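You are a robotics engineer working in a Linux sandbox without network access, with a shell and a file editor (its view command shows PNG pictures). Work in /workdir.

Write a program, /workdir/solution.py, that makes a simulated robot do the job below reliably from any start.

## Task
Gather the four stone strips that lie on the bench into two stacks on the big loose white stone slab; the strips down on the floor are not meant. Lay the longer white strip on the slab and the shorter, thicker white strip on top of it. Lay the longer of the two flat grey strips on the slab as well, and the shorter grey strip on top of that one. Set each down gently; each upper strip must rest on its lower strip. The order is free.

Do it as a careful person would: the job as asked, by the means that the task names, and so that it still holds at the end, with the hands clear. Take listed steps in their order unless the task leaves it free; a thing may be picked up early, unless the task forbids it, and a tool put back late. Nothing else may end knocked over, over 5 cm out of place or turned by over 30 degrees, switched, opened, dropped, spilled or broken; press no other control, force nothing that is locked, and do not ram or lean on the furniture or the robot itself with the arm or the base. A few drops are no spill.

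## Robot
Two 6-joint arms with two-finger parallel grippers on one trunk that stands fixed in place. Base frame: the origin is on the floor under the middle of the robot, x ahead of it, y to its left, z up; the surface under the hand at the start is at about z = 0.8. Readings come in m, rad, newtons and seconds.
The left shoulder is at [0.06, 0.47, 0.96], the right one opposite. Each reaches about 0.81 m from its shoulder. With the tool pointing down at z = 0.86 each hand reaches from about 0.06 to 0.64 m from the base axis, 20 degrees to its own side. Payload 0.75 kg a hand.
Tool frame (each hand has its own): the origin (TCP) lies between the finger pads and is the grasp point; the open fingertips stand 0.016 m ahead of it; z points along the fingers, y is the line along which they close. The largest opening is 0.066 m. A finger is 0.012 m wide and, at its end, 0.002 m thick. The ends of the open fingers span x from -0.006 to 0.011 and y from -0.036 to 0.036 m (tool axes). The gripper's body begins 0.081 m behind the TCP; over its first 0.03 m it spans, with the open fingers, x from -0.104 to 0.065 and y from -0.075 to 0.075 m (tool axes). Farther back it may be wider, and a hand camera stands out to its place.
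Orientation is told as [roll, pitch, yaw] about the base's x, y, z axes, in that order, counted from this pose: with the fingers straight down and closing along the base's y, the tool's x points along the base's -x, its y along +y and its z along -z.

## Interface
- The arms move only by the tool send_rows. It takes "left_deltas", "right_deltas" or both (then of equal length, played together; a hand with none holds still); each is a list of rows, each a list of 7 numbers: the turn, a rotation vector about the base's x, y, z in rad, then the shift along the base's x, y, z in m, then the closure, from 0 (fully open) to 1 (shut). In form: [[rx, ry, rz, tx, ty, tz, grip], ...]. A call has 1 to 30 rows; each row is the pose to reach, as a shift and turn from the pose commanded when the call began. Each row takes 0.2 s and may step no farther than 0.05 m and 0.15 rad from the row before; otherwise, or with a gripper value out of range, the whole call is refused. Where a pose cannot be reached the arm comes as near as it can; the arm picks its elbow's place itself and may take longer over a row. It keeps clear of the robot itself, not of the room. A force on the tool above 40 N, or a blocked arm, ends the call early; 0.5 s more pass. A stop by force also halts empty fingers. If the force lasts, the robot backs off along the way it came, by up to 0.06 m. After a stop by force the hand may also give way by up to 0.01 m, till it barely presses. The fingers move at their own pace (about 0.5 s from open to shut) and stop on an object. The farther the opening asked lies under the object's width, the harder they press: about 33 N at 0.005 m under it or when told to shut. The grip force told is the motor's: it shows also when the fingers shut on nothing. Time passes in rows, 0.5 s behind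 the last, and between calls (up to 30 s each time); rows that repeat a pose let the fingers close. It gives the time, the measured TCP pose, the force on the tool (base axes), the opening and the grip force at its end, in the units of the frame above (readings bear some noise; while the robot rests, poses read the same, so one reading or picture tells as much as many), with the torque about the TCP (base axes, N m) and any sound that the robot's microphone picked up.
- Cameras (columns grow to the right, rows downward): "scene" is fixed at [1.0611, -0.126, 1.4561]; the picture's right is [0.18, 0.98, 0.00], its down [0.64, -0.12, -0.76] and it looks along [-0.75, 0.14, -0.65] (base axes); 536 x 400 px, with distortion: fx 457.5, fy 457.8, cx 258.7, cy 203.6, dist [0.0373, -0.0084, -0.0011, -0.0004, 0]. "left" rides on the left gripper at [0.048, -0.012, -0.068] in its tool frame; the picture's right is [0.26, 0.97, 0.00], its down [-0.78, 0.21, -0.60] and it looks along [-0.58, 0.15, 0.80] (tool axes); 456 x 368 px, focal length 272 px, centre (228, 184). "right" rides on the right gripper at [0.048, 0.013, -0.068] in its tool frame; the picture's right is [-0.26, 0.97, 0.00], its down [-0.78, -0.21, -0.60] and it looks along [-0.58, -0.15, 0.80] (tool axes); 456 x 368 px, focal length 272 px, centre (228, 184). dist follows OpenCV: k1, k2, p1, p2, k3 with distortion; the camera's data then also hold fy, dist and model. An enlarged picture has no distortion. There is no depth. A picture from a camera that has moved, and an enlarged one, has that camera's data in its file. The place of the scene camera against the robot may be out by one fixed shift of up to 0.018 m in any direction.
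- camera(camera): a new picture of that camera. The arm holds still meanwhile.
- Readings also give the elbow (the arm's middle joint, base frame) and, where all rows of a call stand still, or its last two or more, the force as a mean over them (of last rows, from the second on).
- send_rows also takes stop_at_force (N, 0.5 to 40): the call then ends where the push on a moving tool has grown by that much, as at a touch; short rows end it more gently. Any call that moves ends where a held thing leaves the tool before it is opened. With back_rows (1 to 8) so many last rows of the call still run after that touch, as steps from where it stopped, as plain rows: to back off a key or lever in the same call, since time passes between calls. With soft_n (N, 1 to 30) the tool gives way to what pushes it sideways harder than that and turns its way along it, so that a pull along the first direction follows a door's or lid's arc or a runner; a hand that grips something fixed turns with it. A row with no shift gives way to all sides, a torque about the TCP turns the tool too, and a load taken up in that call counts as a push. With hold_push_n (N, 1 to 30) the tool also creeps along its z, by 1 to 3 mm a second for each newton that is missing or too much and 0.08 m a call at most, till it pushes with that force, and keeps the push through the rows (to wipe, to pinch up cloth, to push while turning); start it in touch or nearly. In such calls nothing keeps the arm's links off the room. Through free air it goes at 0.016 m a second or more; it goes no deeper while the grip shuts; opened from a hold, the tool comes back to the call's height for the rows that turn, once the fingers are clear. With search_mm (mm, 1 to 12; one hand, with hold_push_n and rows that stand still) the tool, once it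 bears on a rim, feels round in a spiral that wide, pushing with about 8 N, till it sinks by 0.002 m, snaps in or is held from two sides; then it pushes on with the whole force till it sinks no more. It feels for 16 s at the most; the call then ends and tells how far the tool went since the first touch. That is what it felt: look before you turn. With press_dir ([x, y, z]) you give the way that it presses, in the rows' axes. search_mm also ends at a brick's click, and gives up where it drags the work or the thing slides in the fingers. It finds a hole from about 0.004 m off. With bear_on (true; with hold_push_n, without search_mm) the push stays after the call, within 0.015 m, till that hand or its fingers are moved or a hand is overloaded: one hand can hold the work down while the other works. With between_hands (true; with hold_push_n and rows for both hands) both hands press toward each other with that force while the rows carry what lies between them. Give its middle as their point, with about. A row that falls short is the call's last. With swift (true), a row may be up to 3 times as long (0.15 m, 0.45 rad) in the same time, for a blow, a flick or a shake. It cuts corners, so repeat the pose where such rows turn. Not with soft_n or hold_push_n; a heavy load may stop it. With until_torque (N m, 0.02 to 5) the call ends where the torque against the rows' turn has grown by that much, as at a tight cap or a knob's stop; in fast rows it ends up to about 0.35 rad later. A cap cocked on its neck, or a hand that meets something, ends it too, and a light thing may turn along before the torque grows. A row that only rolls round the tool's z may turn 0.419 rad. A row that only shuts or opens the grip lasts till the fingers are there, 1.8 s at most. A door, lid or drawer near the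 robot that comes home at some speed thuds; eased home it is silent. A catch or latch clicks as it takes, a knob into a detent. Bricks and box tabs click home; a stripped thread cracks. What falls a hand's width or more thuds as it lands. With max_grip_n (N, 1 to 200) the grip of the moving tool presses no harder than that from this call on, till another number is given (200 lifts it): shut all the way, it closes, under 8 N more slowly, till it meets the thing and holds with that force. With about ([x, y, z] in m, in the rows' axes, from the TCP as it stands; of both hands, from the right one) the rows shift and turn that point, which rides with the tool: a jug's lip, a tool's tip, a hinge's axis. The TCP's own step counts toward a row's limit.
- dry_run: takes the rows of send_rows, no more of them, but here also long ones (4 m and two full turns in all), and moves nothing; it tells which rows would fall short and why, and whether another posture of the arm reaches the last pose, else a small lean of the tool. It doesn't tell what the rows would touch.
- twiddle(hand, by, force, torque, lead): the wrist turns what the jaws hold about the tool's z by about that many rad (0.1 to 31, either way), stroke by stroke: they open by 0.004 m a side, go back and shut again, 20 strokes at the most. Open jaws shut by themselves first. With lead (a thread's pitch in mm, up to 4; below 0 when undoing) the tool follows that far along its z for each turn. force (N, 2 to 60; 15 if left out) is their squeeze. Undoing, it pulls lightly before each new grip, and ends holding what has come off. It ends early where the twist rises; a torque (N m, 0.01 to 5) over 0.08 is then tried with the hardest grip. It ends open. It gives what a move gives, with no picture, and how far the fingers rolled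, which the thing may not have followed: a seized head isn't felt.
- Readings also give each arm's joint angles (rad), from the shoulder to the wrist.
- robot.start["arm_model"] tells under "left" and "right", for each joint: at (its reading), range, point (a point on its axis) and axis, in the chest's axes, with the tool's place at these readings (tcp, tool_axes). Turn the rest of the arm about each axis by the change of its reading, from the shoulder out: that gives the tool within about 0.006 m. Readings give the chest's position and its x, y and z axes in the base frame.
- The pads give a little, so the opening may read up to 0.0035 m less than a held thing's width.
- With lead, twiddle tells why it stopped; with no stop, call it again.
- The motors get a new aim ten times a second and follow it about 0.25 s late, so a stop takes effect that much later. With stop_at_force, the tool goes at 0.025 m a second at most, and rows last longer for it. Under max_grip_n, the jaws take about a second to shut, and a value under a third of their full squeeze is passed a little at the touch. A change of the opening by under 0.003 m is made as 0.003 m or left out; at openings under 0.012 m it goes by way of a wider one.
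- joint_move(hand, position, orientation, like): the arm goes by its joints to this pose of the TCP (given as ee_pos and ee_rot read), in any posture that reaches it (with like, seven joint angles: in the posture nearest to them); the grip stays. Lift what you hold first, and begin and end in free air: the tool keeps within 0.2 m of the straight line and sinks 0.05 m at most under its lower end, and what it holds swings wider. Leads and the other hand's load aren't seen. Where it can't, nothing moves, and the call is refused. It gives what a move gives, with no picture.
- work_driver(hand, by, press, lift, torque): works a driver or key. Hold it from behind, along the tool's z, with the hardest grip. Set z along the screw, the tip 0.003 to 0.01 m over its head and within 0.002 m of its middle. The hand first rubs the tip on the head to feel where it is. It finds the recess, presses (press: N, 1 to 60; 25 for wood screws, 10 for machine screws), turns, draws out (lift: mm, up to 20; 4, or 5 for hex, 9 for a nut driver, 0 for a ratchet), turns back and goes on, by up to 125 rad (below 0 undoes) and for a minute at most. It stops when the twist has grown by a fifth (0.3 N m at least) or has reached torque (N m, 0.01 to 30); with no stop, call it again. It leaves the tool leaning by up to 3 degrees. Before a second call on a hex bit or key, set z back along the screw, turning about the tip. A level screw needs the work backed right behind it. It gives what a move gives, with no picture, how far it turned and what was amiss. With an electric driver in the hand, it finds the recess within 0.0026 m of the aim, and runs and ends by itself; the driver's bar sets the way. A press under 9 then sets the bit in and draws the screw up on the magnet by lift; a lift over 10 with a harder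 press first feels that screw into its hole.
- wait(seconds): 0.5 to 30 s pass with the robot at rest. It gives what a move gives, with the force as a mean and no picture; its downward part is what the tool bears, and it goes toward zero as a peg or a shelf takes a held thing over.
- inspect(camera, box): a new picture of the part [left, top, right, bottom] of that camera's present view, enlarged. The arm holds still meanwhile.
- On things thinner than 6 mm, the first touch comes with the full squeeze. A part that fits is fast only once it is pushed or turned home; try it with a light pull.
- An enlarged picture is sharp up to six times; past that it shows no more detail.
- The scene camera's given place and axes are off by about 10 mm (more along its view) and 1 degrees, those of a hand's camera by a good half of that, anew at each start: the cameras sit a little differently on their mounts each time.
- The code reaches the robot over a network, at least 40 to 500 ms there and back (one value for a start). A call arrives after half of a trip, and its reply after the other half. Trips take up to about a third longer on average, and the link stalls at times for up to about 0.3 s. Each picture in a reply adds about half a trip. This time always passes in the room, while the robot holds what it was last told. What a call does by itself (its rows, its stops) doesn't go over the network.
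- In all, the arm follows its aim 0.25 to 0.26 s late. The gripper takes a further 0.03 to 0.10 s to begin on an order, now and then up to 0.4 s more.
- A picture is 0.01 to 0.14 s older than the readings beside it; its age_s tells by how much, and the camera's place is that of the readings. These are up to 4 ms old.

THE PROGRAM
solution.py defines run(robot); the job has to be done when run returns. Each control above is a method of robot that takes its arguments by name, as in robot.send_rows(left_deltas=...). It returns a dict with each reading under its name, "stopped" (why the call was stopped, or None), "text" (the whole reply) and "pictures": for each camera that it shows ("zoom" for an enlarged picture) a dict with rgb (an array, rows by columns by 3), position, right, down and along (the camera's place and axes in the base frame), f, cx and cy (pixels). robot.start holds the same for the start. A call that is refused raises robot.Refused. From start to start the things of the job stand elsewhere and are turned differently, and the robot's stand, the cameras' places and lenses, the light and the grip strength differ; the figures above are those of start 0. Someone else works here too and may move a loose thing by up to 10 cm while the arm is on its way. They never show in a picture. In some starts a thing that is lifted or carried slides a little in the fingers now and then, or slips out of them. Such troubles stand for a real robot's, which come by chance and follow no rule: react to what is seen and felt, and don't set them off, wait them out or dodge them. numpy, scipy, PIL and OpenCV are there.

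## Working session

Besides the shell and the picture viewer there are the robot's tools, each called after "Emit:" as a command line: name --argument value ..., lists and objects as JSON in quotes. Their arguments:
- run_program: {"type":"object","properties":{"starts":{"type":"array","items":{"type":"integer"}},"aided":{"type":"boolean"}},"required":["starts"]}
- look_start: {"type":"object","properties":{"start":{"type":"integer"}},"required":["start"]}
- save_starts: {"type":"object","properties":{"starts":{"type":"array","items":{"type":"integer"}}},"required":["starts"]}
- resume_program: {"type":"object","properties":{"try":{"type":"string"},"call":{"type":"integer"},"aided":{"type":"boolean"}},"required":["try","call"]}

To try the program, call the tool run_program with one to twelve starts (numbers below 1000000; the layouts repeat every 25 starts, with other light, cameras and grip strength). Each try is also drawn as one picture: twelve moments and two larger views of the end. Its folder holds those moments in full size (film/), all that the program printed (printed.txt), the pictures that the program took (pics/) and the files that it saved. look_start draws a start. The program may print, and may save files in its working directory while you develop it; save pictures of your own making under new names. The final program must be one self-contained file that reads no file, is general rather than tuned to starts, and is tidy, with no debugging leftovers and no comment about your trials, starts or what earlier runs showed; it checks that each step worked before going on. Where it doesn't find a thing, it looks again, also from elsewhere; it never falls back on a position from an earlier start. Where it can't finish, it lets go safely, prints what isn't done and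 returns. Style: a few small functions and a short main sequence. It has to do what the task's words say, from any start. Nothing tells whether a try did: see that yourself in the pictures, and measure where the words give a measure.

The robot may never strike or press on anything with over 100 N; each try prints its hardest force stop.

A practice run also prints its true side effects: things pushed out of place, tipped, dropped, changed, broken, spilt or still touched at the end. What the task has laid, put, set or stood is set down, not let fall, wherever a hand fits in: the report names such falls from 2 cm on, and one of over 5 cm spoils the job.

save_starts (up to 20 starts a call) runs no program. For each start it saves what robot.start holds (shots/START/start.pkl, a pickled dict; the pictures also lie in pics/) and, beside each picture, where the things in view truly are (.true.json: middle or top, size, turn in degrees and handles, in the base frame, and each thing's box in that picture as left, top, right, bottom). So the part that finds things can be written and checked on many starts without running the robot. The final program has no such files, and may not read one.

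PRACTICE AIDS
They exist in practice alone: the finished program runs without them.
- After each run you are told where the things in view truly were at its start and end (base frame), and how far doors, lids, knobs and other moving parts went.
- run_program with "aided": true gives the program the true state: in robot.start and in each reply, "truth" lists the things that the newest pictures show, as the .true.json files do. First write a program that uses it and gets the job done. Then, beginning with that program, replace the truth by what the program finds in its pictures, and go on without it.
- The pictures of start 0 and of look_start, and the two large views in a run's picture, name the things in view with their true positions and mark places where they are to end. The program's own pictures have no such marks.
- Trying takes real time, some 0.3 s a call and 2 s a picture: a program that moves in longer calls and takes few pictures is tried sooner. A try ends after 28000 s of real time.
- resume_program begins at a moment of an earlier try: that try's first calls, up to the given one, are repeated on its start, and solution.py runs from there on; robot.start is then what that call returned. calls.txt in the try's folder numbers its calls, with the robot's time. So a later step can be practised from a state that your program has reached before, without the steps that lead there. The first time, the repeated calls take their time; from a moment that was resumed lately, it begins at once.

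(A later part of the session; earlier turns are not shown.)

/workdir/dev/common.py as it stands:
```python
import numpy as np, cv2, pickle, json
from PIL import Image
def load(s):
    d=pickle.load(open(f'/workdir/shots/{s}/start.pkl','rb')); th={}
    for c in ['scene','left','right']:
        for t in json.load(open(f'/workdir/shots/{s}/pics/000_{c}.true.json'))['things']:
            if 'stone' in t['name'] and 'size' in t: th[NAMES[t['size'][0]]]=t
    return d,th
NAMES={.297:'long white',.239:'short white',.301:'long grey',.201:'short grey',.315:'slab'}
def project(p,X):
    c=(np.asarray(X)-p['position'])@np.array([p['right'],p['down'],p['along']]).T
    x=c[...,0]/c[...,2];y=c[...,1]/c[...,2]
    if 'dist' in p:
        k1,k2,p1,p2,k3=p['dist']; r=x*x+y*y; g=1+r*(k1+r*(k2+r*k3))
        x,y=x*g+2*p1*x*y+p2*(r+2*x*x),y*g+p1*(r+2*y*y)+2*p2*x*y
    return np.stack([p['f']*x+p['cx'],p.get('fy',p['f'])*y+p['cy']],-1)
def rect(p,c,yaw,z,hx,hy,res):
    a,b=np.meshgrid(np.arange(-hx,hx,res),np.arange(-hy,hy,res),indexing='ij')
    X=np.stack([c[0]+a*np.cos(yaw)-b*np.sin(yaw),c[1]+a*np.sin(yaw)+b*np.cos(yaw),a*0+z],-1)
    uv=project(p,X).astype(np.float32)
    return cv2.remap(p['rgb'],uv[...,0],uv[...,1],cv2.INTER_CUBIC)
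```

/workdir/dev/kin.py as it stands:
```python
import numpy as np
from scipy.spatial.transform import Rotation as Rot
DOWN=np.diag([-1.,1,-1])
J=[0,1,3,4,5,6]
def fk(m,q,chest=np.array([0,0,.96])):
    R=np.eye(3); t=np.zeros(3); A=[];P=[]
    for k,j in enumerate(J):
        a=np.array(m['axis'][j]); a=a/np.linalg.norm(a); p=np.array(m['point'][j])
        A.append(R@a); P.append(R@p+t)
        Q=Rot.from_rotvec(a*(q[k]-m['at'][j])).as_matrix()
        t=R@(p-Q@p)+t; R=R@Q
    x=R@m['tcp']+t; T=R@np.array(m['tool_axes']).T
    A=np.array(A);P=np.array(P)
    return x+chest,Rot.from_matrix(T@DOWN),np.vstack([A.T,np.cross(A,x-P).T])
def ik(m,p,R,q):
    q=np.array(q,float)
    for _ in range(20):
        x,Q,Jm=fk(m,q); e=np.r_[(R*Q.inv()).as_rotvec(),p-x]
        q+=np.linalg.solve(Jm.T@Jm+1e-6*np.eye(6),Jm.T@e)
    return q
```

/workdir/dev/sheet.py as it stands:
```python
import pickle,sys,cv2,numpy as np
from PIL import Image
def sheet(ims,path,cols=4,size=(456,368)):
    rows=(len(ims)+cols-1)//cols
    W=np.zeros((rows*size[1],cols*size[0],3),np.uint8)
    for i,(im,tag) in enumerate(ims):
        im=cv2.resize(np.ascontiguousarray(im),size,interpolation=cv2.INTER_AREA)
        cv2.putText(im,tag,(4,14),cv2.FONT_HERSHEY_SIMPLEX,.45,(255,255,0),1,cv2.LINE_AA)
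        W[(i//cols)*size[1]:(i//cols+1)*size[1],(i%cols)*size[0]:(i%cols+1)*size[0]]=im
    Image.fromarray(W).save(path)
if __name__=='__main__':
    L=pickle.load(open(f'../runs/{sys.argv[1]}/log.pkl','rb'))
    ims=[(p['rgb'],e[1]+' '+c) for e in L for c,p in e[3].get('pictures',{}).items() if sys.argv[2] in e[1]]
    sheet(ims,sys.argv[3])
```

View /tmp/a.png

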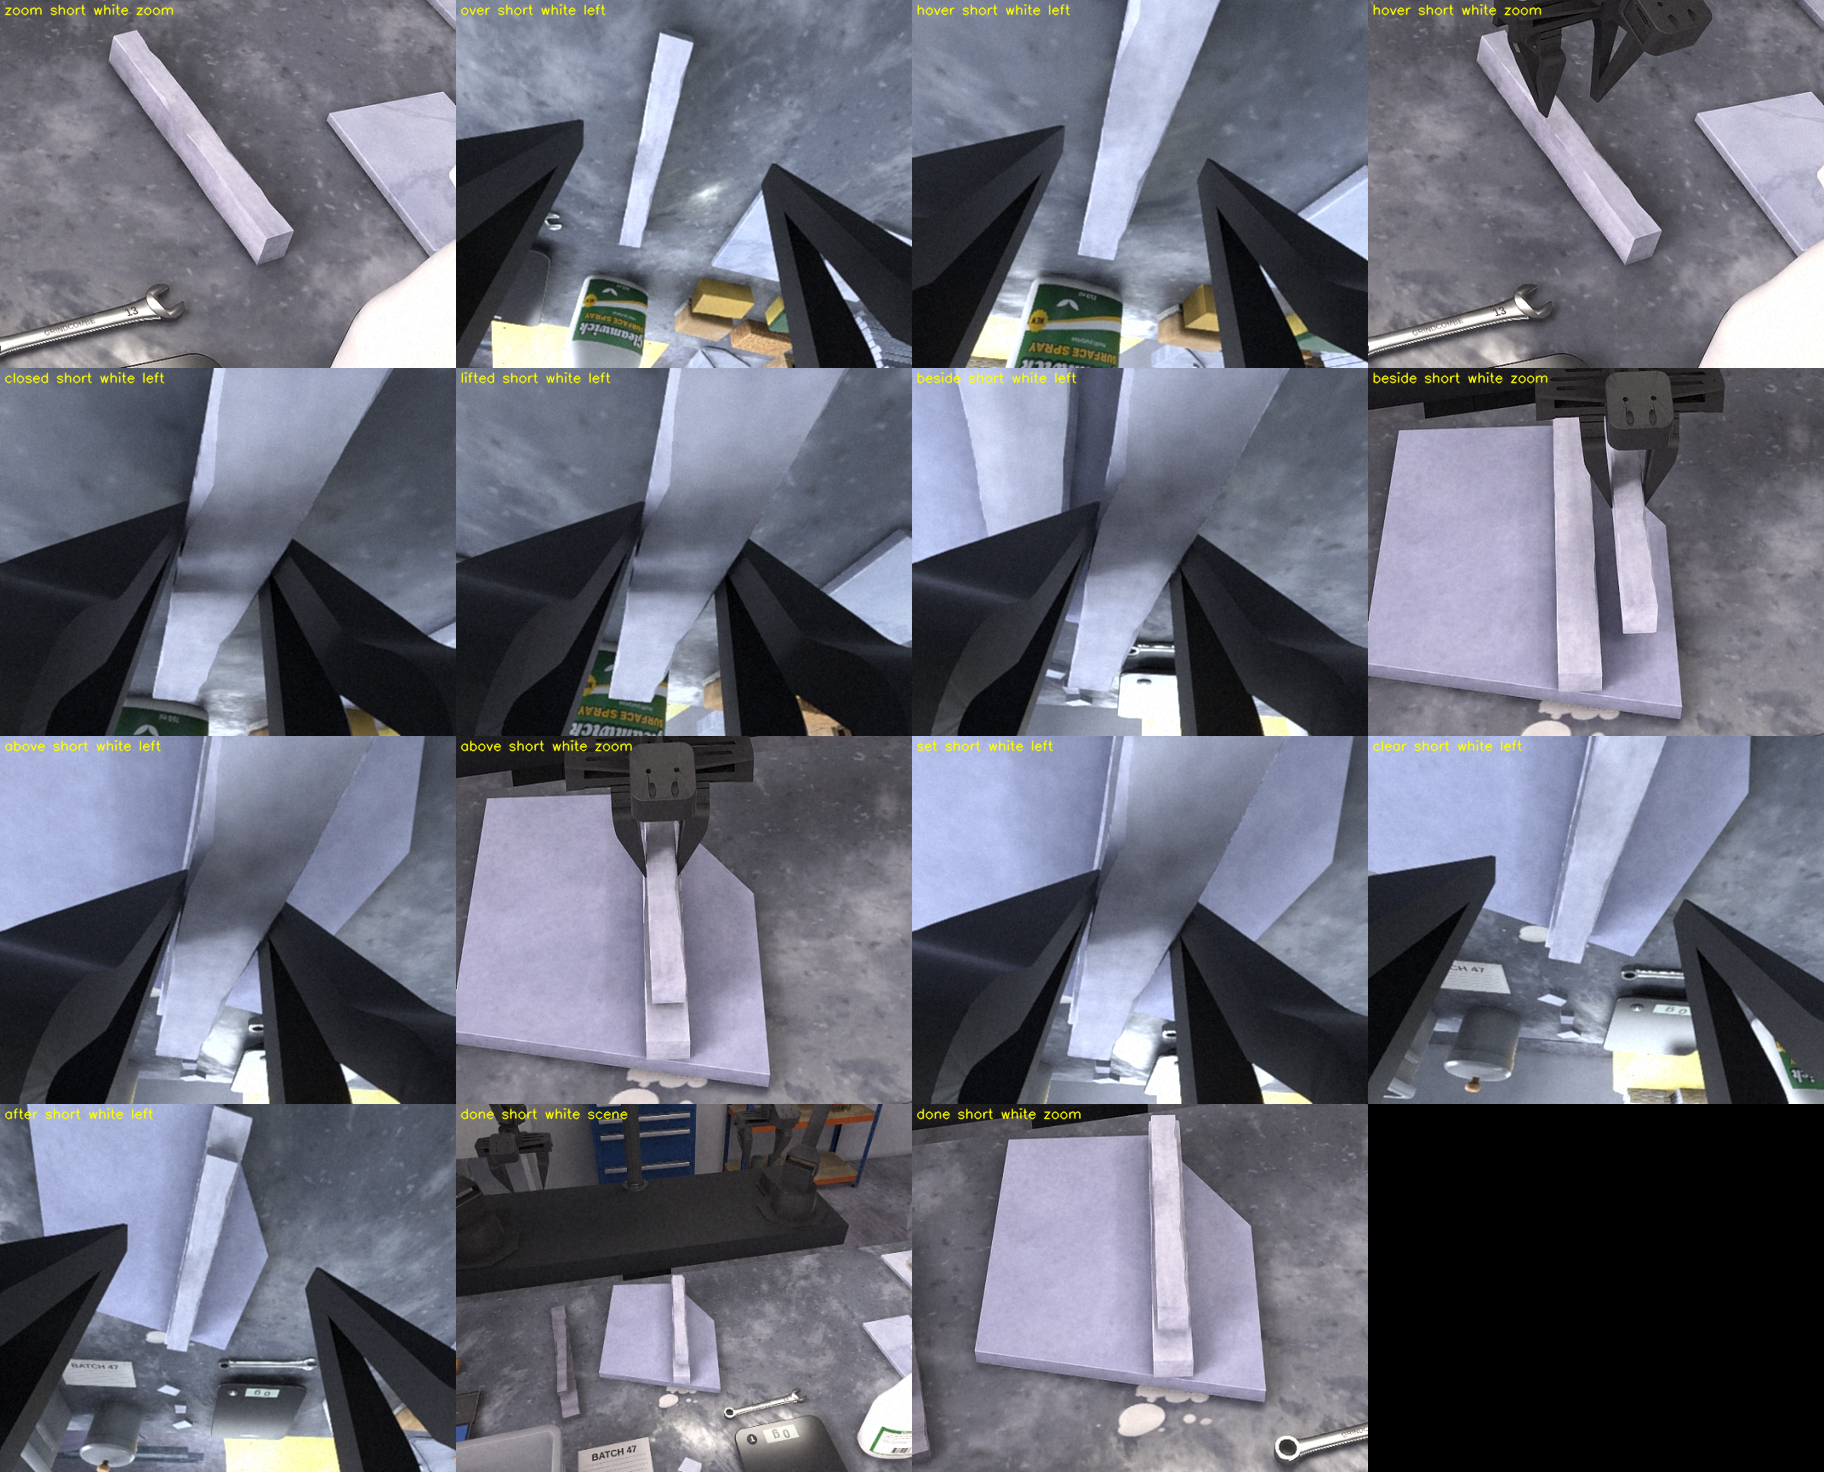

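View /tmp/b.png

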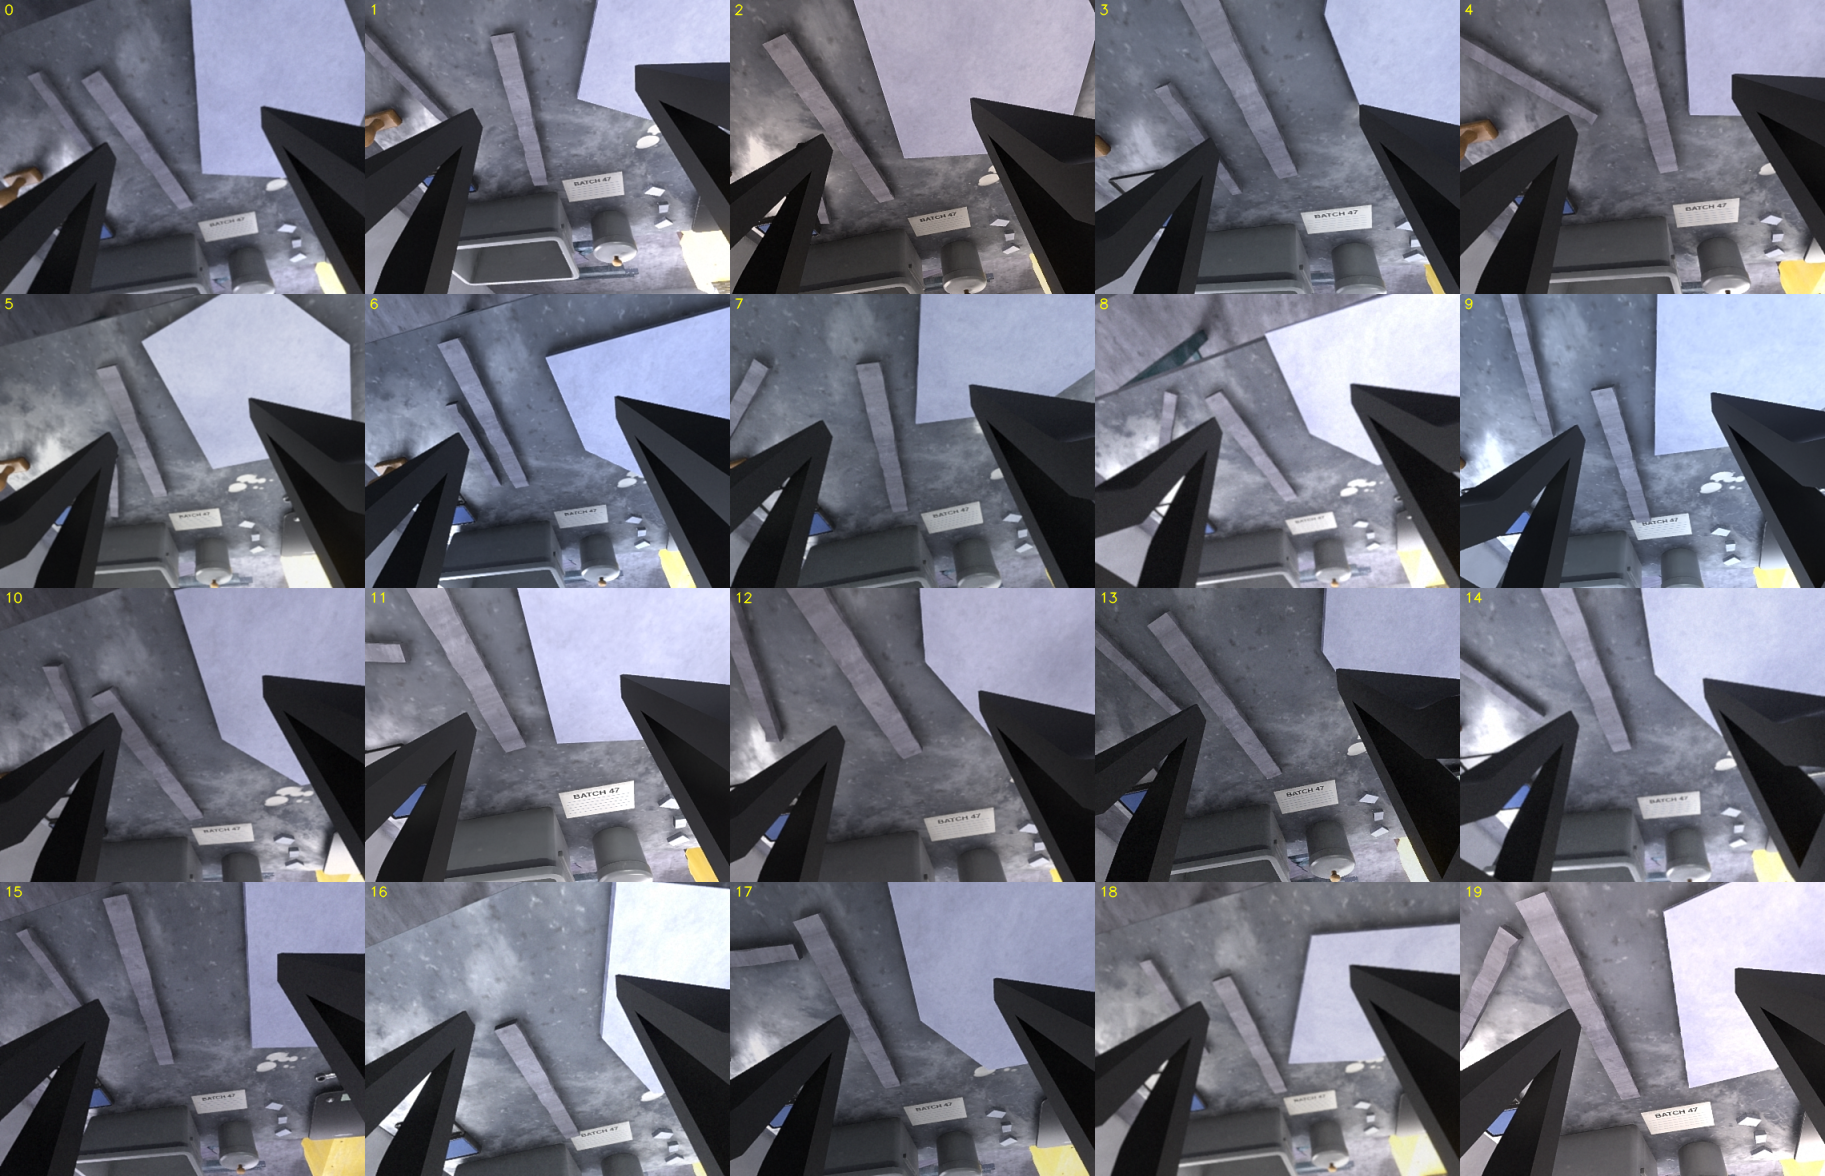

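```bash
cd /workdir/dev; cat > an4.py <<'EOF'
from common import *
from kin import *
from sheet import sheet
np.set_printoptions(linewidth=200,precision=1,suppress=True)
ims=[]
for s in range(20):
    d,th=load(s)
    for h in('left','right'):
        p=d['pictures'][h]; R=Rot.from_euler('xyz',d[h+'_ee_rot']).as_matrix()@DOWN; t=np.array(d[h+'_ee_pos'])
        print(s,h,'mount',R.T@(p['position']-t)*1e3,'along',R.T@p['along']*100,'right',R.T@p['right']*100,p['f'],p['cx'],p['cy'],'dist' in p,d[h+'_grip_width'], np.percentile(p['rgb'].mean(2),[5,15,25,50,75]))
        im=p['rgb'].copy(); im=(255*(im/255.)**.6).astype(np.uint8)
        for y in(-.033,.033):
            for x in(-.003,.003):
                uv=project(p,t+R@[x,y,.016]); cv2.circle(im,tuple(int(round(a)) for a in uv),2,(255,0,0),-1)
        if s<10: ims.append((im,f'{s} {h}'))
sheet(ims,'/tmp/a.png',4)
EOF
python3 an4.py
```

```text
0 left mount [ 47.2 -13.4 -67.6] along [-57.8  15.3  80.2] right [25.6 96.7  0. ] 272.0 228.0 184.0 False 0.066 [ 18.3  51.   78.  120.  174.7]
0 right mount [ 47.   12.8 -67.5] along [-57.8 -15.4  80.2] right [-25.6  96.7   0. ] 272.0 228.0 184.0 False 0.066 [ 18.   40.3  58.   97.7 172.7]
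1 left mount [ 46.3 -12.6 -67.9] along [-57.5  15.3  80.4] right [25.6 96.7 -0.1] 272.0 228.0 184.0 False 0.066 [ 18.3  47.7  66.7 127.  209.3]
1 right mount [ 47.3  13.2 -67.3] along [-57.6 -15.3  80.3] right [-25.6  96.7   0.1] 272.0 228.0 184.0 False 0.066 [ 16.3  47.3  64.  114.  150.7]
2 left mount [ 47.9 -11.7 -67.7] along [-57.6  15.1  80.3] right [25.5 96.7  0.1] 272.0 228.0 184.0 False 0.0661 [ 22.3  40.7  62.7 108.  139.7]
2 right mount [ 48.1  12.4 -67.5] along [-57.6 -15.3  80.3] right [-25.6  96.7   0.1] 272.0 228.0 184.0 False 0.0661 [ 10.7  32.   47.   99.  173.7]
3 left mount [ 46.6 -12.2 -67.6] along [-57.7  15.3  80.2] right [25.4 96.7 -0.1] 272.0 228.0 184.0 False 0.066 [ 13.3  33.3  52.3 104.3 131. ]
3 right mount [ 48.   13.  -67.5] along [-57.7 -15.4  80.2] right [-25.8  96.6  -0. ] 272.0 228.0 184.0 False 0.066 [ 18.   40.7  67.  107.3 135. ]
4 left mount [ 48.6 -12.1 -67.5] along [-57.7  15.3  80.2] right [25.8 96.6  0.1] 272.0 228.0 184.0 False 0.066 [ 10.   29.7  38.3  79.  114. ]
4 right mount [ 48.1  12.  -67.3] along [-57.8 -15.1  80.2] right [-25.4  96.7  -0.1] 272.0 228.0 184.0 False 0.066 [ 19.3  38.7  61.7 102.3 137.3]
5 left mount [ 48.  -14.  -67.8] along [-57.7  15.4  80.2] right [25.6 96.7 -0.1] 272.0 228.0 184.0 False 0.0661 [ 13.3  39.7  61.7 118.  193.3]
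5 right mount [ 47.1  12.5 -67.4] along [-57.7 -15.3  80.2] right [-25.7  96.6  -0.1] 272.0 228.0 184.0 False 0.0661 [ 16.7  37.7  63.7 109.  192.3]
6 left mount [ 47.4 -11.8 -67.4] along [-57.8  15.2  80.2] right [25.6 96.7  0.1] 272.0 228.0 184.0 False 0.0659 [ 18.7  47.   72.  122.  187. ]
6 right mount [ 48.   12.8 -67.2] along [-57.7 -15.2  80.3] right [-25.5  96.7  -0. ] 272.0 228.0 184.0 False 0.0659 [ 17.   39.7  60.  107.7 147.3]
7 left mount [ 46.8 -13.1 -67.7] along [-57.7  15.3  80.2] right [25.7 96.6  0.1] 272.0 228.0 184.0 False 0.066 [ 18.7  43.   60.3 122.7 169.7]
7 right mount [ 47.2  12.9 -67.4] along [-57.6 -15.3  80.3] right [-25.5  96.7   0.1] 272.0 228.0 184.0 False 0.066 [ 14.7  35.7  46.   97.7 128.3]
8 left mount [ 47.6 -13.5 -67.8] along [-57.6  15.2  80.3] right [25.4 96.7 -0. ] 272.0 228.0 184.0 False 0.0661 [ 21.   46.   69.  134.3 165. ]
8 right mount [ 46.8  12.4 -67.3] along [-57.6 -15.2  80.3] right [-25.6  96.7  -0. ] 272.0 228.0 184.0 False 0.0661 [ 19.3  50.7  76.7 138.  184.7]
9 left mount [ 46.8 -12.6 -67.8] along [-57.7  15.2  80.3] right [25.5 96.7  0.1] 272.0 228.0 184.0 False 0.066 [ 29.   56.7  81.3 134.  175.7]
9 right mount [ 47.4  12.6 -67.6] along [-57.6 -15.3  80.3] right [-25.7  96.6  -0. ] 272.0 228.0 184.0 False 0.066 [ 19.7  47.3  76.  129.7 198.3]
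10 left mount [ 48.  -11.6 -67.6] along [-57.8  15.2  80.2] right [25.6 96.7  0.1] 272.0 228.0 184.0 False 0.0659 [ 17.3  33.   65.7 102.3 165.7]
10 right mount [ 48.2  12.4 -67.5] along [-57.8 -15.3  80.2] right [-25.5  96.7   0. ] 272.0 228.0 184.0 False 0.0659 [ 10.7  33.   56.3  94.  150. ]
11 left mount [ 47.  -13.4 -68.1] along [-57.5  15.2  80.3] right [25.6 96.7 -0. ] 272.0 228.0 184.0 False 0.066 [ 19.7  39.   65.3 108.  137.7]
11 right mount [ 47.2  12.5 -67.5] along [-57.6 -15.3  80.3] right [-25.7  96.7   0.1] 272.0 228.0 184.0 False 0.066 [ 23.7  47.   66.7 120.3 197.3]
12 left mount [ 47.2 -12.  -67.8] along [-57.6  15.6  80.2] right [25.9 96.6 -0.2] 272.0 228.0 184.0 False 0.066 [ 15.7  45.3  63.3 116.3 197.3]
12 right mount [ 48.1  12.6 -67.6] along [-57.8 -15.1  80.2] right [-25.3  96.7  -0.1] 272.0 228.0 184.0 False 0.066 [ 15.3  36.3  54.   97.3 134.3]
13 left mount [ 48.4 -12.9 -67.8] along [-57.9  15.3  80.1] right [25.6 96.7  0. ] 272.0 228.0 184.0 False 0.066 [ 20.7  47.7  63.3 128.  218.7]
13 right mount [ 47.4  12.2 -67.6] along [-57.8 -15.3  80.2] right [-25.8  96.6  -0.1] 272.0 228.0 184.0 False 0.066 [ 12.3  31.7  42.   81.7 109.3]
14 left mount [ 48.  -12.8 -67.9] along [-57.7  15.2  80.2] right [25.4 96.7  0. ] 272.0 228.0 184.0 False 0.066 [ 20.   49.3  70.3 138.  211.7]
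14 right mount [ 46.2  11.6 -65.7] along [-57.7 -15.3  80.2] right [-25.8  96.6  -0.1] 272.0 228.0 184.0 False 0.066 [ 18.   45.   64.7 127.  178.7]
15 left mount [ 47.1 -13.6 -67.7] along [-57.6  15.4  80.3] right [25.6 96.7 -0.2] 272.0 228.0 184.0 False 0.0661 [ 17.3  38.7  59.7 115.3 158.3]
15 right mount [ 47.1  12.8 -67.4] along [-57.7 -15.2  80.3] right [-25.6  96.7  -0.1] 272.0 228.0 184.0 False 0.0661 [ 16.7  35.   57.3  90.7 115.3]
16 left mount [ 47.2 -11.6 -67.9] along [-57.7  15.3  80.2] right [25.6 96.7 -0.1] 272.0 228.0 184.0 False 0.0659 [ 23.3  52.3  83.  135.7 223.7]
16 right mount [ 47.8  13.1 -67.5] along [-57.6 -15.3  80.3] right [-25.7  96.6  -0. ] 272.0 228.0 184.0 False 0.0659 [ 20.3  52.   68.3 142.7 169. ]
17 left mount [ 46.7 -13.3 -67.6] along [-57.6  15.2  80.3] right [25.5 96.7 -0. ] 272.0 228.0 184.0 False 0.0659 [ 16.3  41.3  63.  103.7 156. ]
17 right mount [ 47.2  12.8 -67.7] along [-57.5 -15.3  80.4] right [-25.7  96.6   0. ] 272.0 228.0 184.0 False 0.0659 [ 11.7  33.   50.   92.7 160.3]
18 left mount [ 47.2 -13.1 -67.3] along [-57.7  15.3  80.2] right [25.7 96.6 -0. ] 272.0 228.0 184.0 False 0.066 [ 21.7  50.   74.7 121.  188. ]
18 right mount [ 47.2  13.2 -67.3] along [-57.5 -15.3  80.4] right [-25.6  96.7   0.1] 272.0 228.0 184.0 False 0.066 [ 17.3  42.7  64.3 112.7 147. ]
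19 left mount [ 48.3 -12.3 -67.5] along [-57.8  15.2  80.2] right [25.6 96.7  0.1] 272.0 228.0 184.0 False 0.0659 [ 20.7  41.7  67.  106.3 172.3]
19 right mount [ 47.8  12.4 -67.8] along [-57.8 -15.3  80.2] right [-25.6  96.7   0. ] 272.0 228.0 184.0 False 0.0659 [ 33.3  54.   89.3 138.3 205.7]
```

View /tmp/a.png

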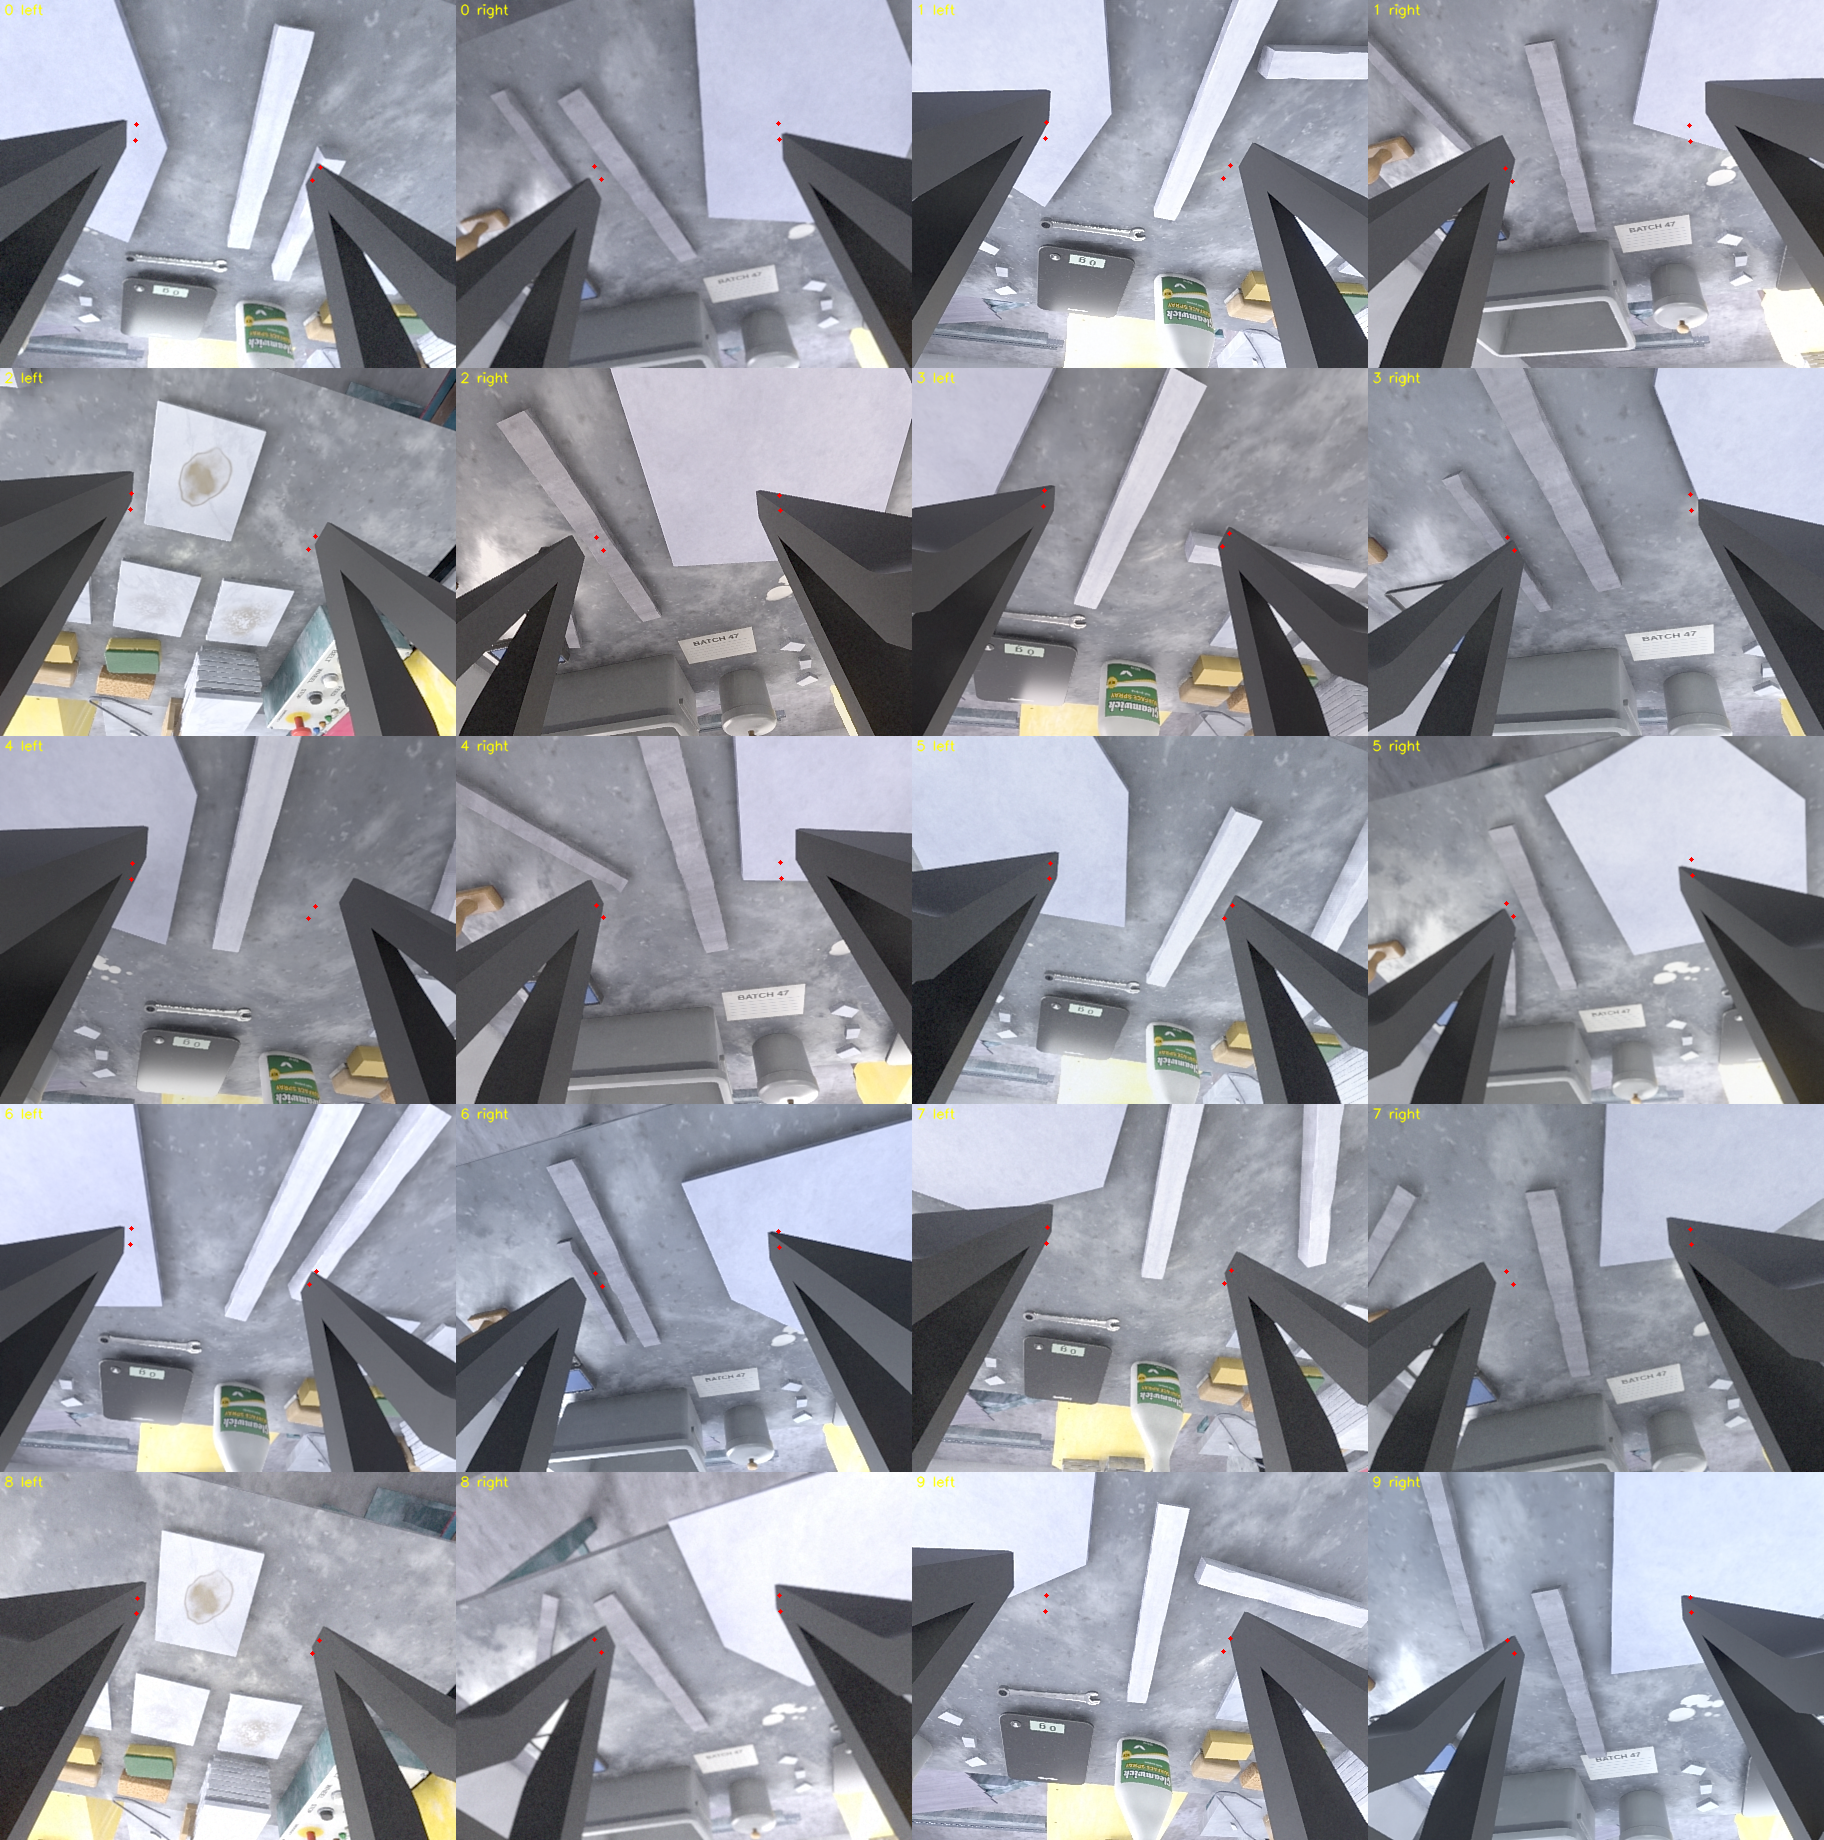

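```bash
cd /workdir/dev; cat > an5.py <<'EOF'
from common import *
from kin import *
from sheet import sheet
from scipy.optimize import least_squares
np.set_printoptions(linewidth=200,precision=1,suppress=True)
D=[]
for s in range(20):
    d,th=load(s)
    for h in('left','right'):
        p=d['pictures'][h]; R=Rot.from_euler('xyz',d[h+'_ee_rot']).as_matrix()@DOWN; t=np.array(d[h+'_ee_pos'])
        g=cv2.GaussianBlur(p['rgb'].mean(2),(0,0),1)
        fing=np.percentile(g,15); thr=.5*(fing+np.percentile(g,40))
        m=cv2.morphologyEx((g<thr).astype(np.uint8),cv2.MORPH_OPEN,np.ones((5,5)))
        C=np.vstack([c[:,0] for c in cv2.findContours(m,cv2.RETR_EXTERNAL,cv2.CHAIN_APPROX_NONE)[0] if cv2.contourArea(c)>8000]).astype(float)
        C=C[(C[:,0]>3)&(C[:,0]<452)&(C[:,1]<364)][::3]
        cam=dict(position=R.T@(p['position']-t),right=R.T@p['right'],down=R.T@p['down'],along=R.T@p['along'],f=p['f'],cx=p['cx'],cy=p['cy'])
        D.append((s,h,p['rgb'],cam,C))
def poly(G,sg):
    xa,xb,ya,ox,oy,ix=G[:6]
    return np.array([[xa+ox,sg*(.033+ya+oy),.016-.03],[xa,sg*(.033+ya),.016],[xb,sg*.033,.016],[xb+ix,sg*.033,.016-.03]])
def res(G,off,cam,C,out=False):
    c=dict(cam,position=cam['position']+off[:3]); Q=Rot.from_rotvec(off[3:])
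    for k in('right','down','along'): c[k]=Q.apply(c[k])
    r=[];P=[]
    for sg in(-1,1):
        uv=project(c,poly(G,sg)); P.append(uv)
        for a,b in zip(uv[:-1],uv[1:]):
            n=np.array([b[1]-a[1],a[0]-b[0]]); n/=np.linalg.norm(n)
            for f in ((.25,.5,.75) if np.linalg.norm(a-b)<45 else np.linspace(.08,.92,7)):
                x=a+(b-a)*f; dd=C-x; k=np.argmin((dd**2).sum(1)); r.append(dd[k]@n)
    return P if out else np.array(r)
G=np.array([.0045,-.0045,0,.004,.008,-.004]); O=np.zeros((40,6))
for it in range(8):
    for i,(s,h,im,cam,C) in enumerate(D):
        best=None
        for o0 in ([O[i]] if it else [np.r_[a,b,c,0,0,0] for a in(-.006,.006) for b in (-.006,.006) for c in(-.005,.005)]):
            f=least_squares(lambda o:np.r_[res(G,o,cam,C),o[:3]/.006,o[3:]/.009],o0,loss='soft_l1',x_scale=.001,max_nfev=20)
            if best is None or f.cost<best.cost: best=f
        O[i]=best.x
    G[:2]-=O[:,0].mean(); O[:,0]-=O[:,0].mean()
    G=least_squares(lambda G:np.concatenate([res(G,O[i],d[3],d[4]) for i,d in enumerate(D)]),G,loss='soft_l1',x_scale=.001,max_nfev=8).x
    print(G*1e3,O.mean(0)*1e3,O.std(0)*1e3,np.median([np.abs(res(G,O[i],d[3],d[4])).mean() for i,d in enumerate(D)]))
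print(O[::2].mean(0)*1e3,O[1::2].mean(0)*1e3)
pickle.dump({(d[0],d[1]):o for d,o in zip(D,O)},open('mounts.pkl','wb'))
ims=[]
for i,(s,h,im,cam,C) in enumerate(D[:20]):
    im=(255*(im/255.)**.6).astype(np.uint8)
    for uv in res(G,O[i],cam,C,True): cv2.polylines(im,[np.int32(uv*16)],False,(255,0,0),1,cv2.LINE_AA,4)
    ims.append((im,f'{s} {h} {O[i]*1e3}'))
sheet(ims,'/tmp/a.png',4)
EOF
time python3 an5.py
```

```text
Traceback (most recent call last):
  File "/workdir/dev/an5.py", line 37, in <module>
    f=least_squares(lambda o:np.r_[res(G,o,cam,C),o[:3]/.006,o[3:]/.009],o0,loss='soft_l1',x_scale=.001,max_nfev=20)
ValueError: could not broadcast input array from shape (32,) into shape (40,)

real	0m3.827s
user	0m3.609s
sys	0m0.205s
```

View /tmp/a.png

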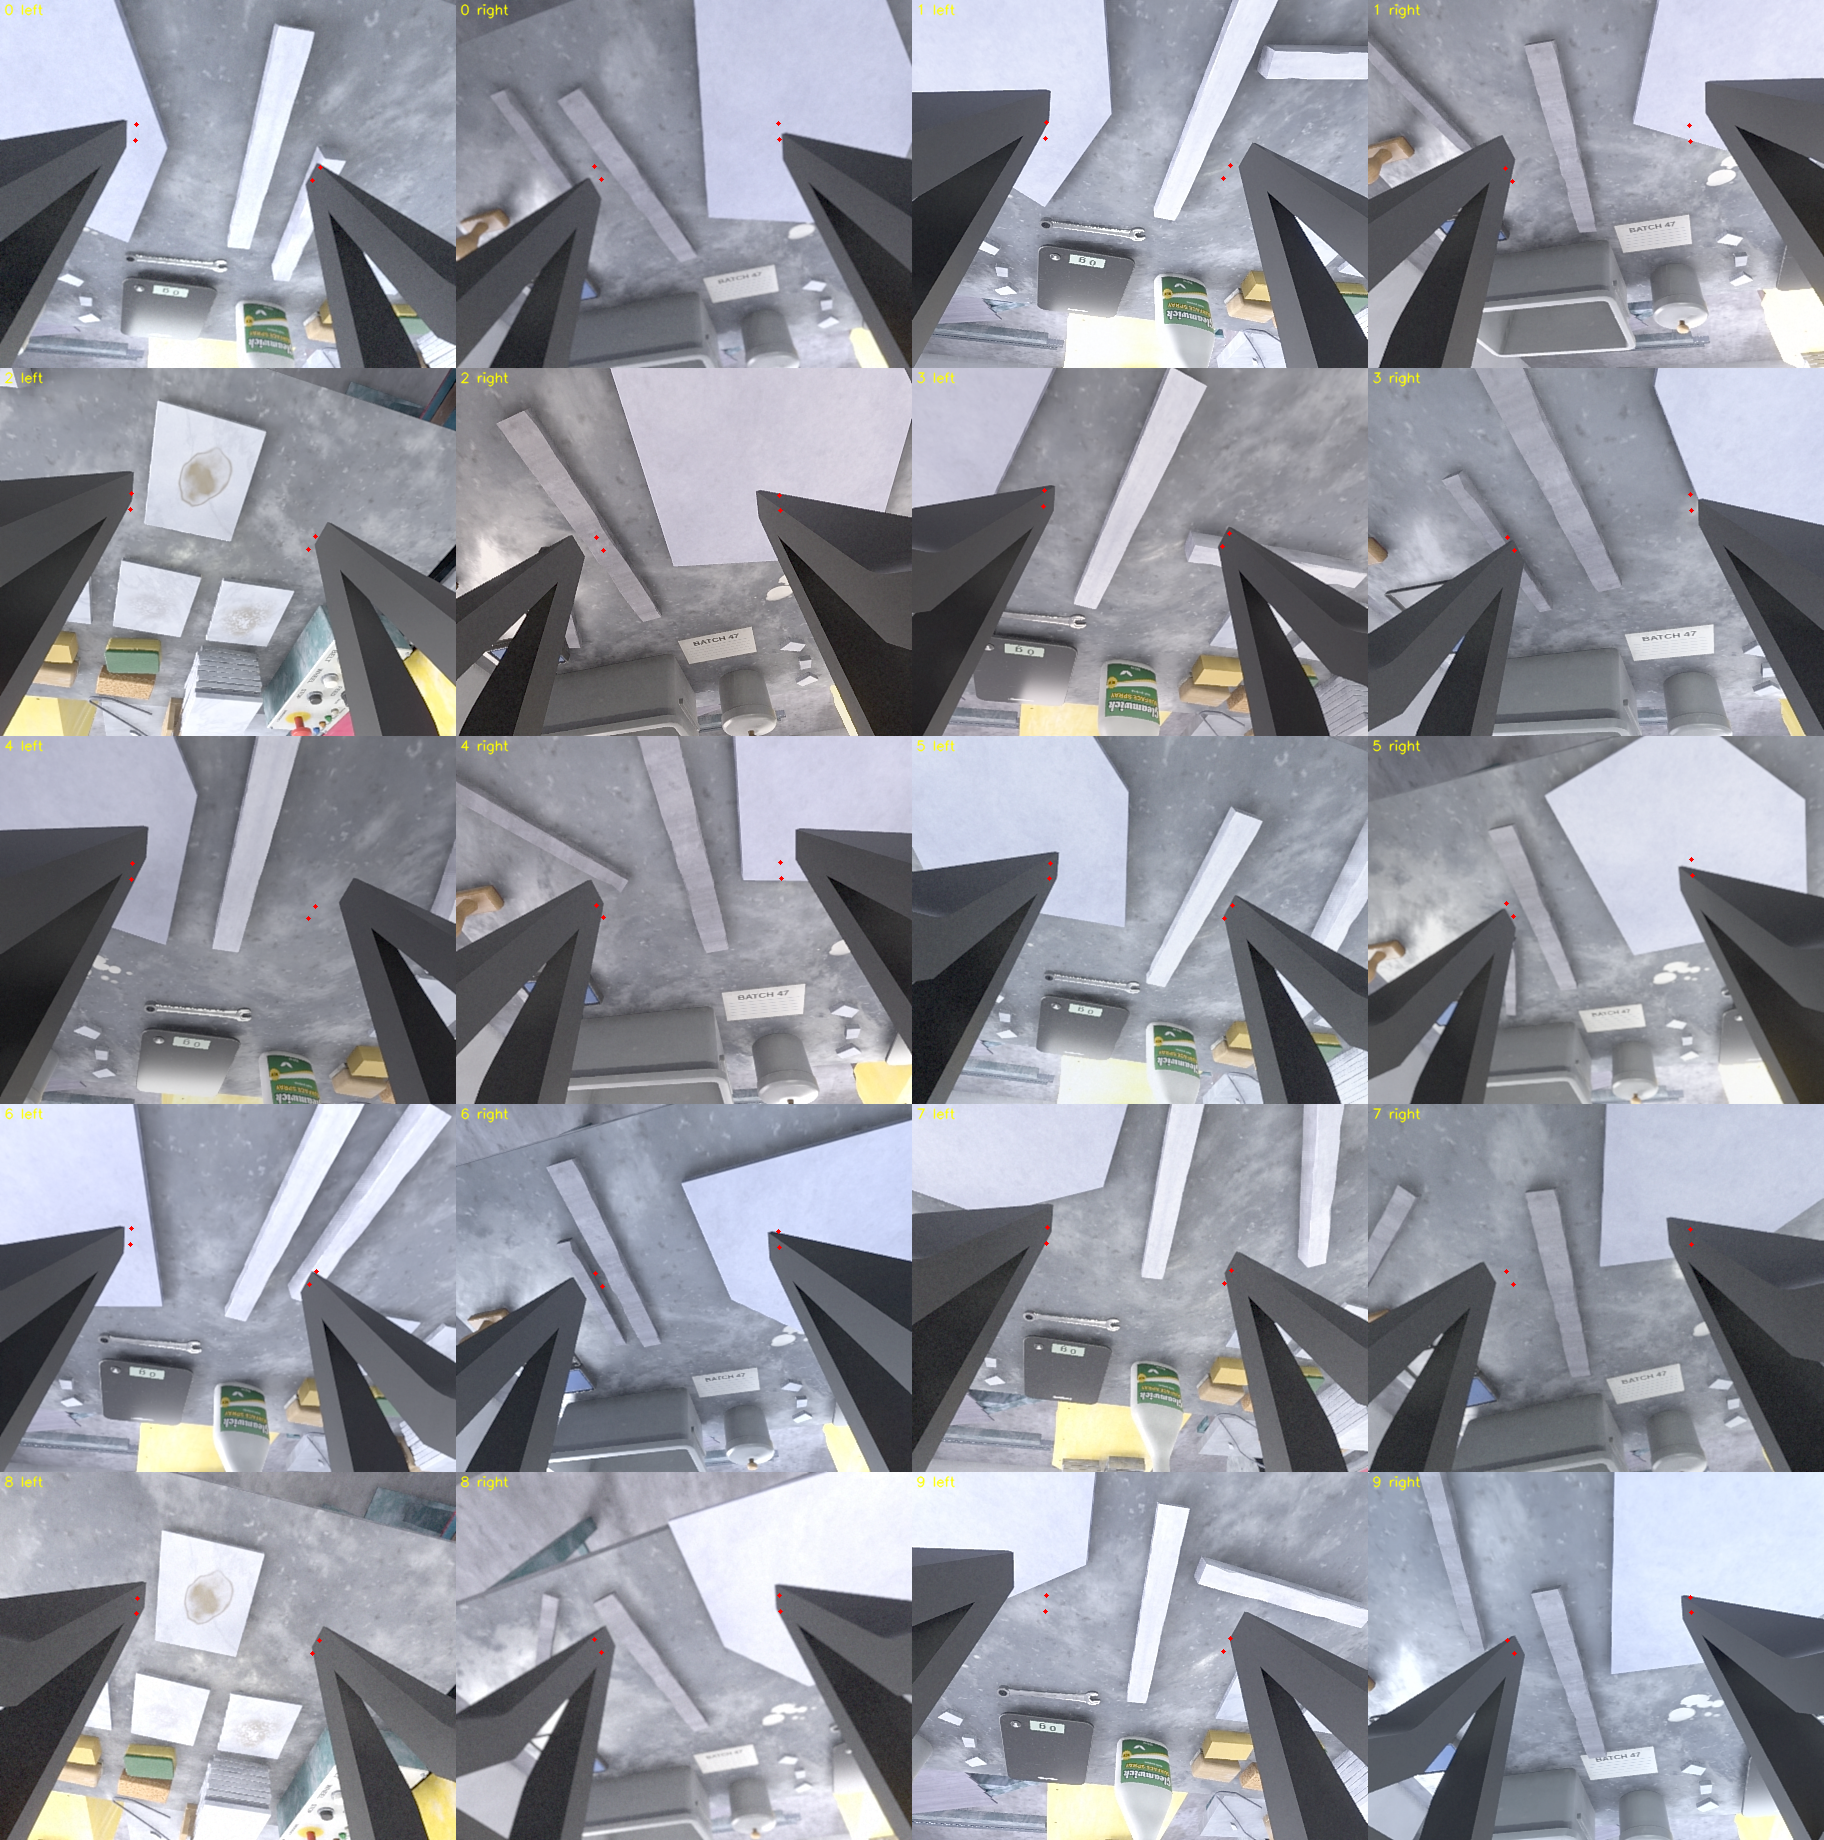

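```bash
cd /workdir/dev; sed -i 's/for a,b in zip(uv\[:-1\],uv\[1:\]):/for j,(a,b) in enumerate(zip(uv[:-1],uv[1:])):/; s/if np.linalg.norm(a-b)<45 else/if j==1 else/' an5.py; time python3 an5.py
```

```text
[15.6  8.1  1.6  5.3  6.1 -8. ] [ 0.   0.6 -4.1 -1.3 93.9 -1.9] [ 5.   3.9  7.8  5.7 22.8 20.3] 0.9434872889610741
[14.5  7.   1.7  5.8  5.7 -8. ] [-0.   0.4 -4.  -3.1 83.  -3.3] [ 4.8  3.9  8.3 23.9 14.2 18.8] 0.5797465296702762
[13.8  6.2  1.5  6.1  5.5 -7.7] [ 0.   0.4 -3.4 -2.7 74.4 -3. ] [ 4.8  4.   8.2 24.3 15.3 18.8] 0.5413809227338229
[13.3  5.6  1.4  6.4  5.5 -7.6] [-0.   0.4 -2.9 -2.7 66.8 -3.1] [ 4.8  3.9  8.2 23.9 15.3 18.8] 0.5385614749483569
[12.9  5.2  1.4  6.4  5.5 -7.6] [ 0.   0.4 -2.4 -2.5 59.  -2.9] [ 4.9  3.9  8.3 23.3 14.4 18.9] 0.5743372561568518
[12.8  5.1  1.4  6.4  5.5 -7.6] [-0.   0.4 -2.4 -2.5 58.9 -2.8] [ 4.9  3.9  8.3 23.3 14.3 18.9] 0.5743856943306003
[12.8  5.1  1.4  6.4  5.5 -7.6] [-0.   0.4 -2.4 -2.5 58.9 -2.8] [ 4.9  3.9  8.3 23.3 14.3 18.9] 0.5743868236626711
[12.8  5.1  1.4  6.4  5.5 -7.6] [ 0.   0.4 -2.4 -2.5 58.9 -2.8] [ 4.9  3.9  8.3 23.3 14.3 18.9] 0.5642254092990753
[-1.   2.2 -1.7 18.4 57.1 -0.5] [  1.   -1.4  -3.  -23.4  60.7  -5.1]
real	0m35.784s
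user	0m35.894s
sys	0m0.084s
```

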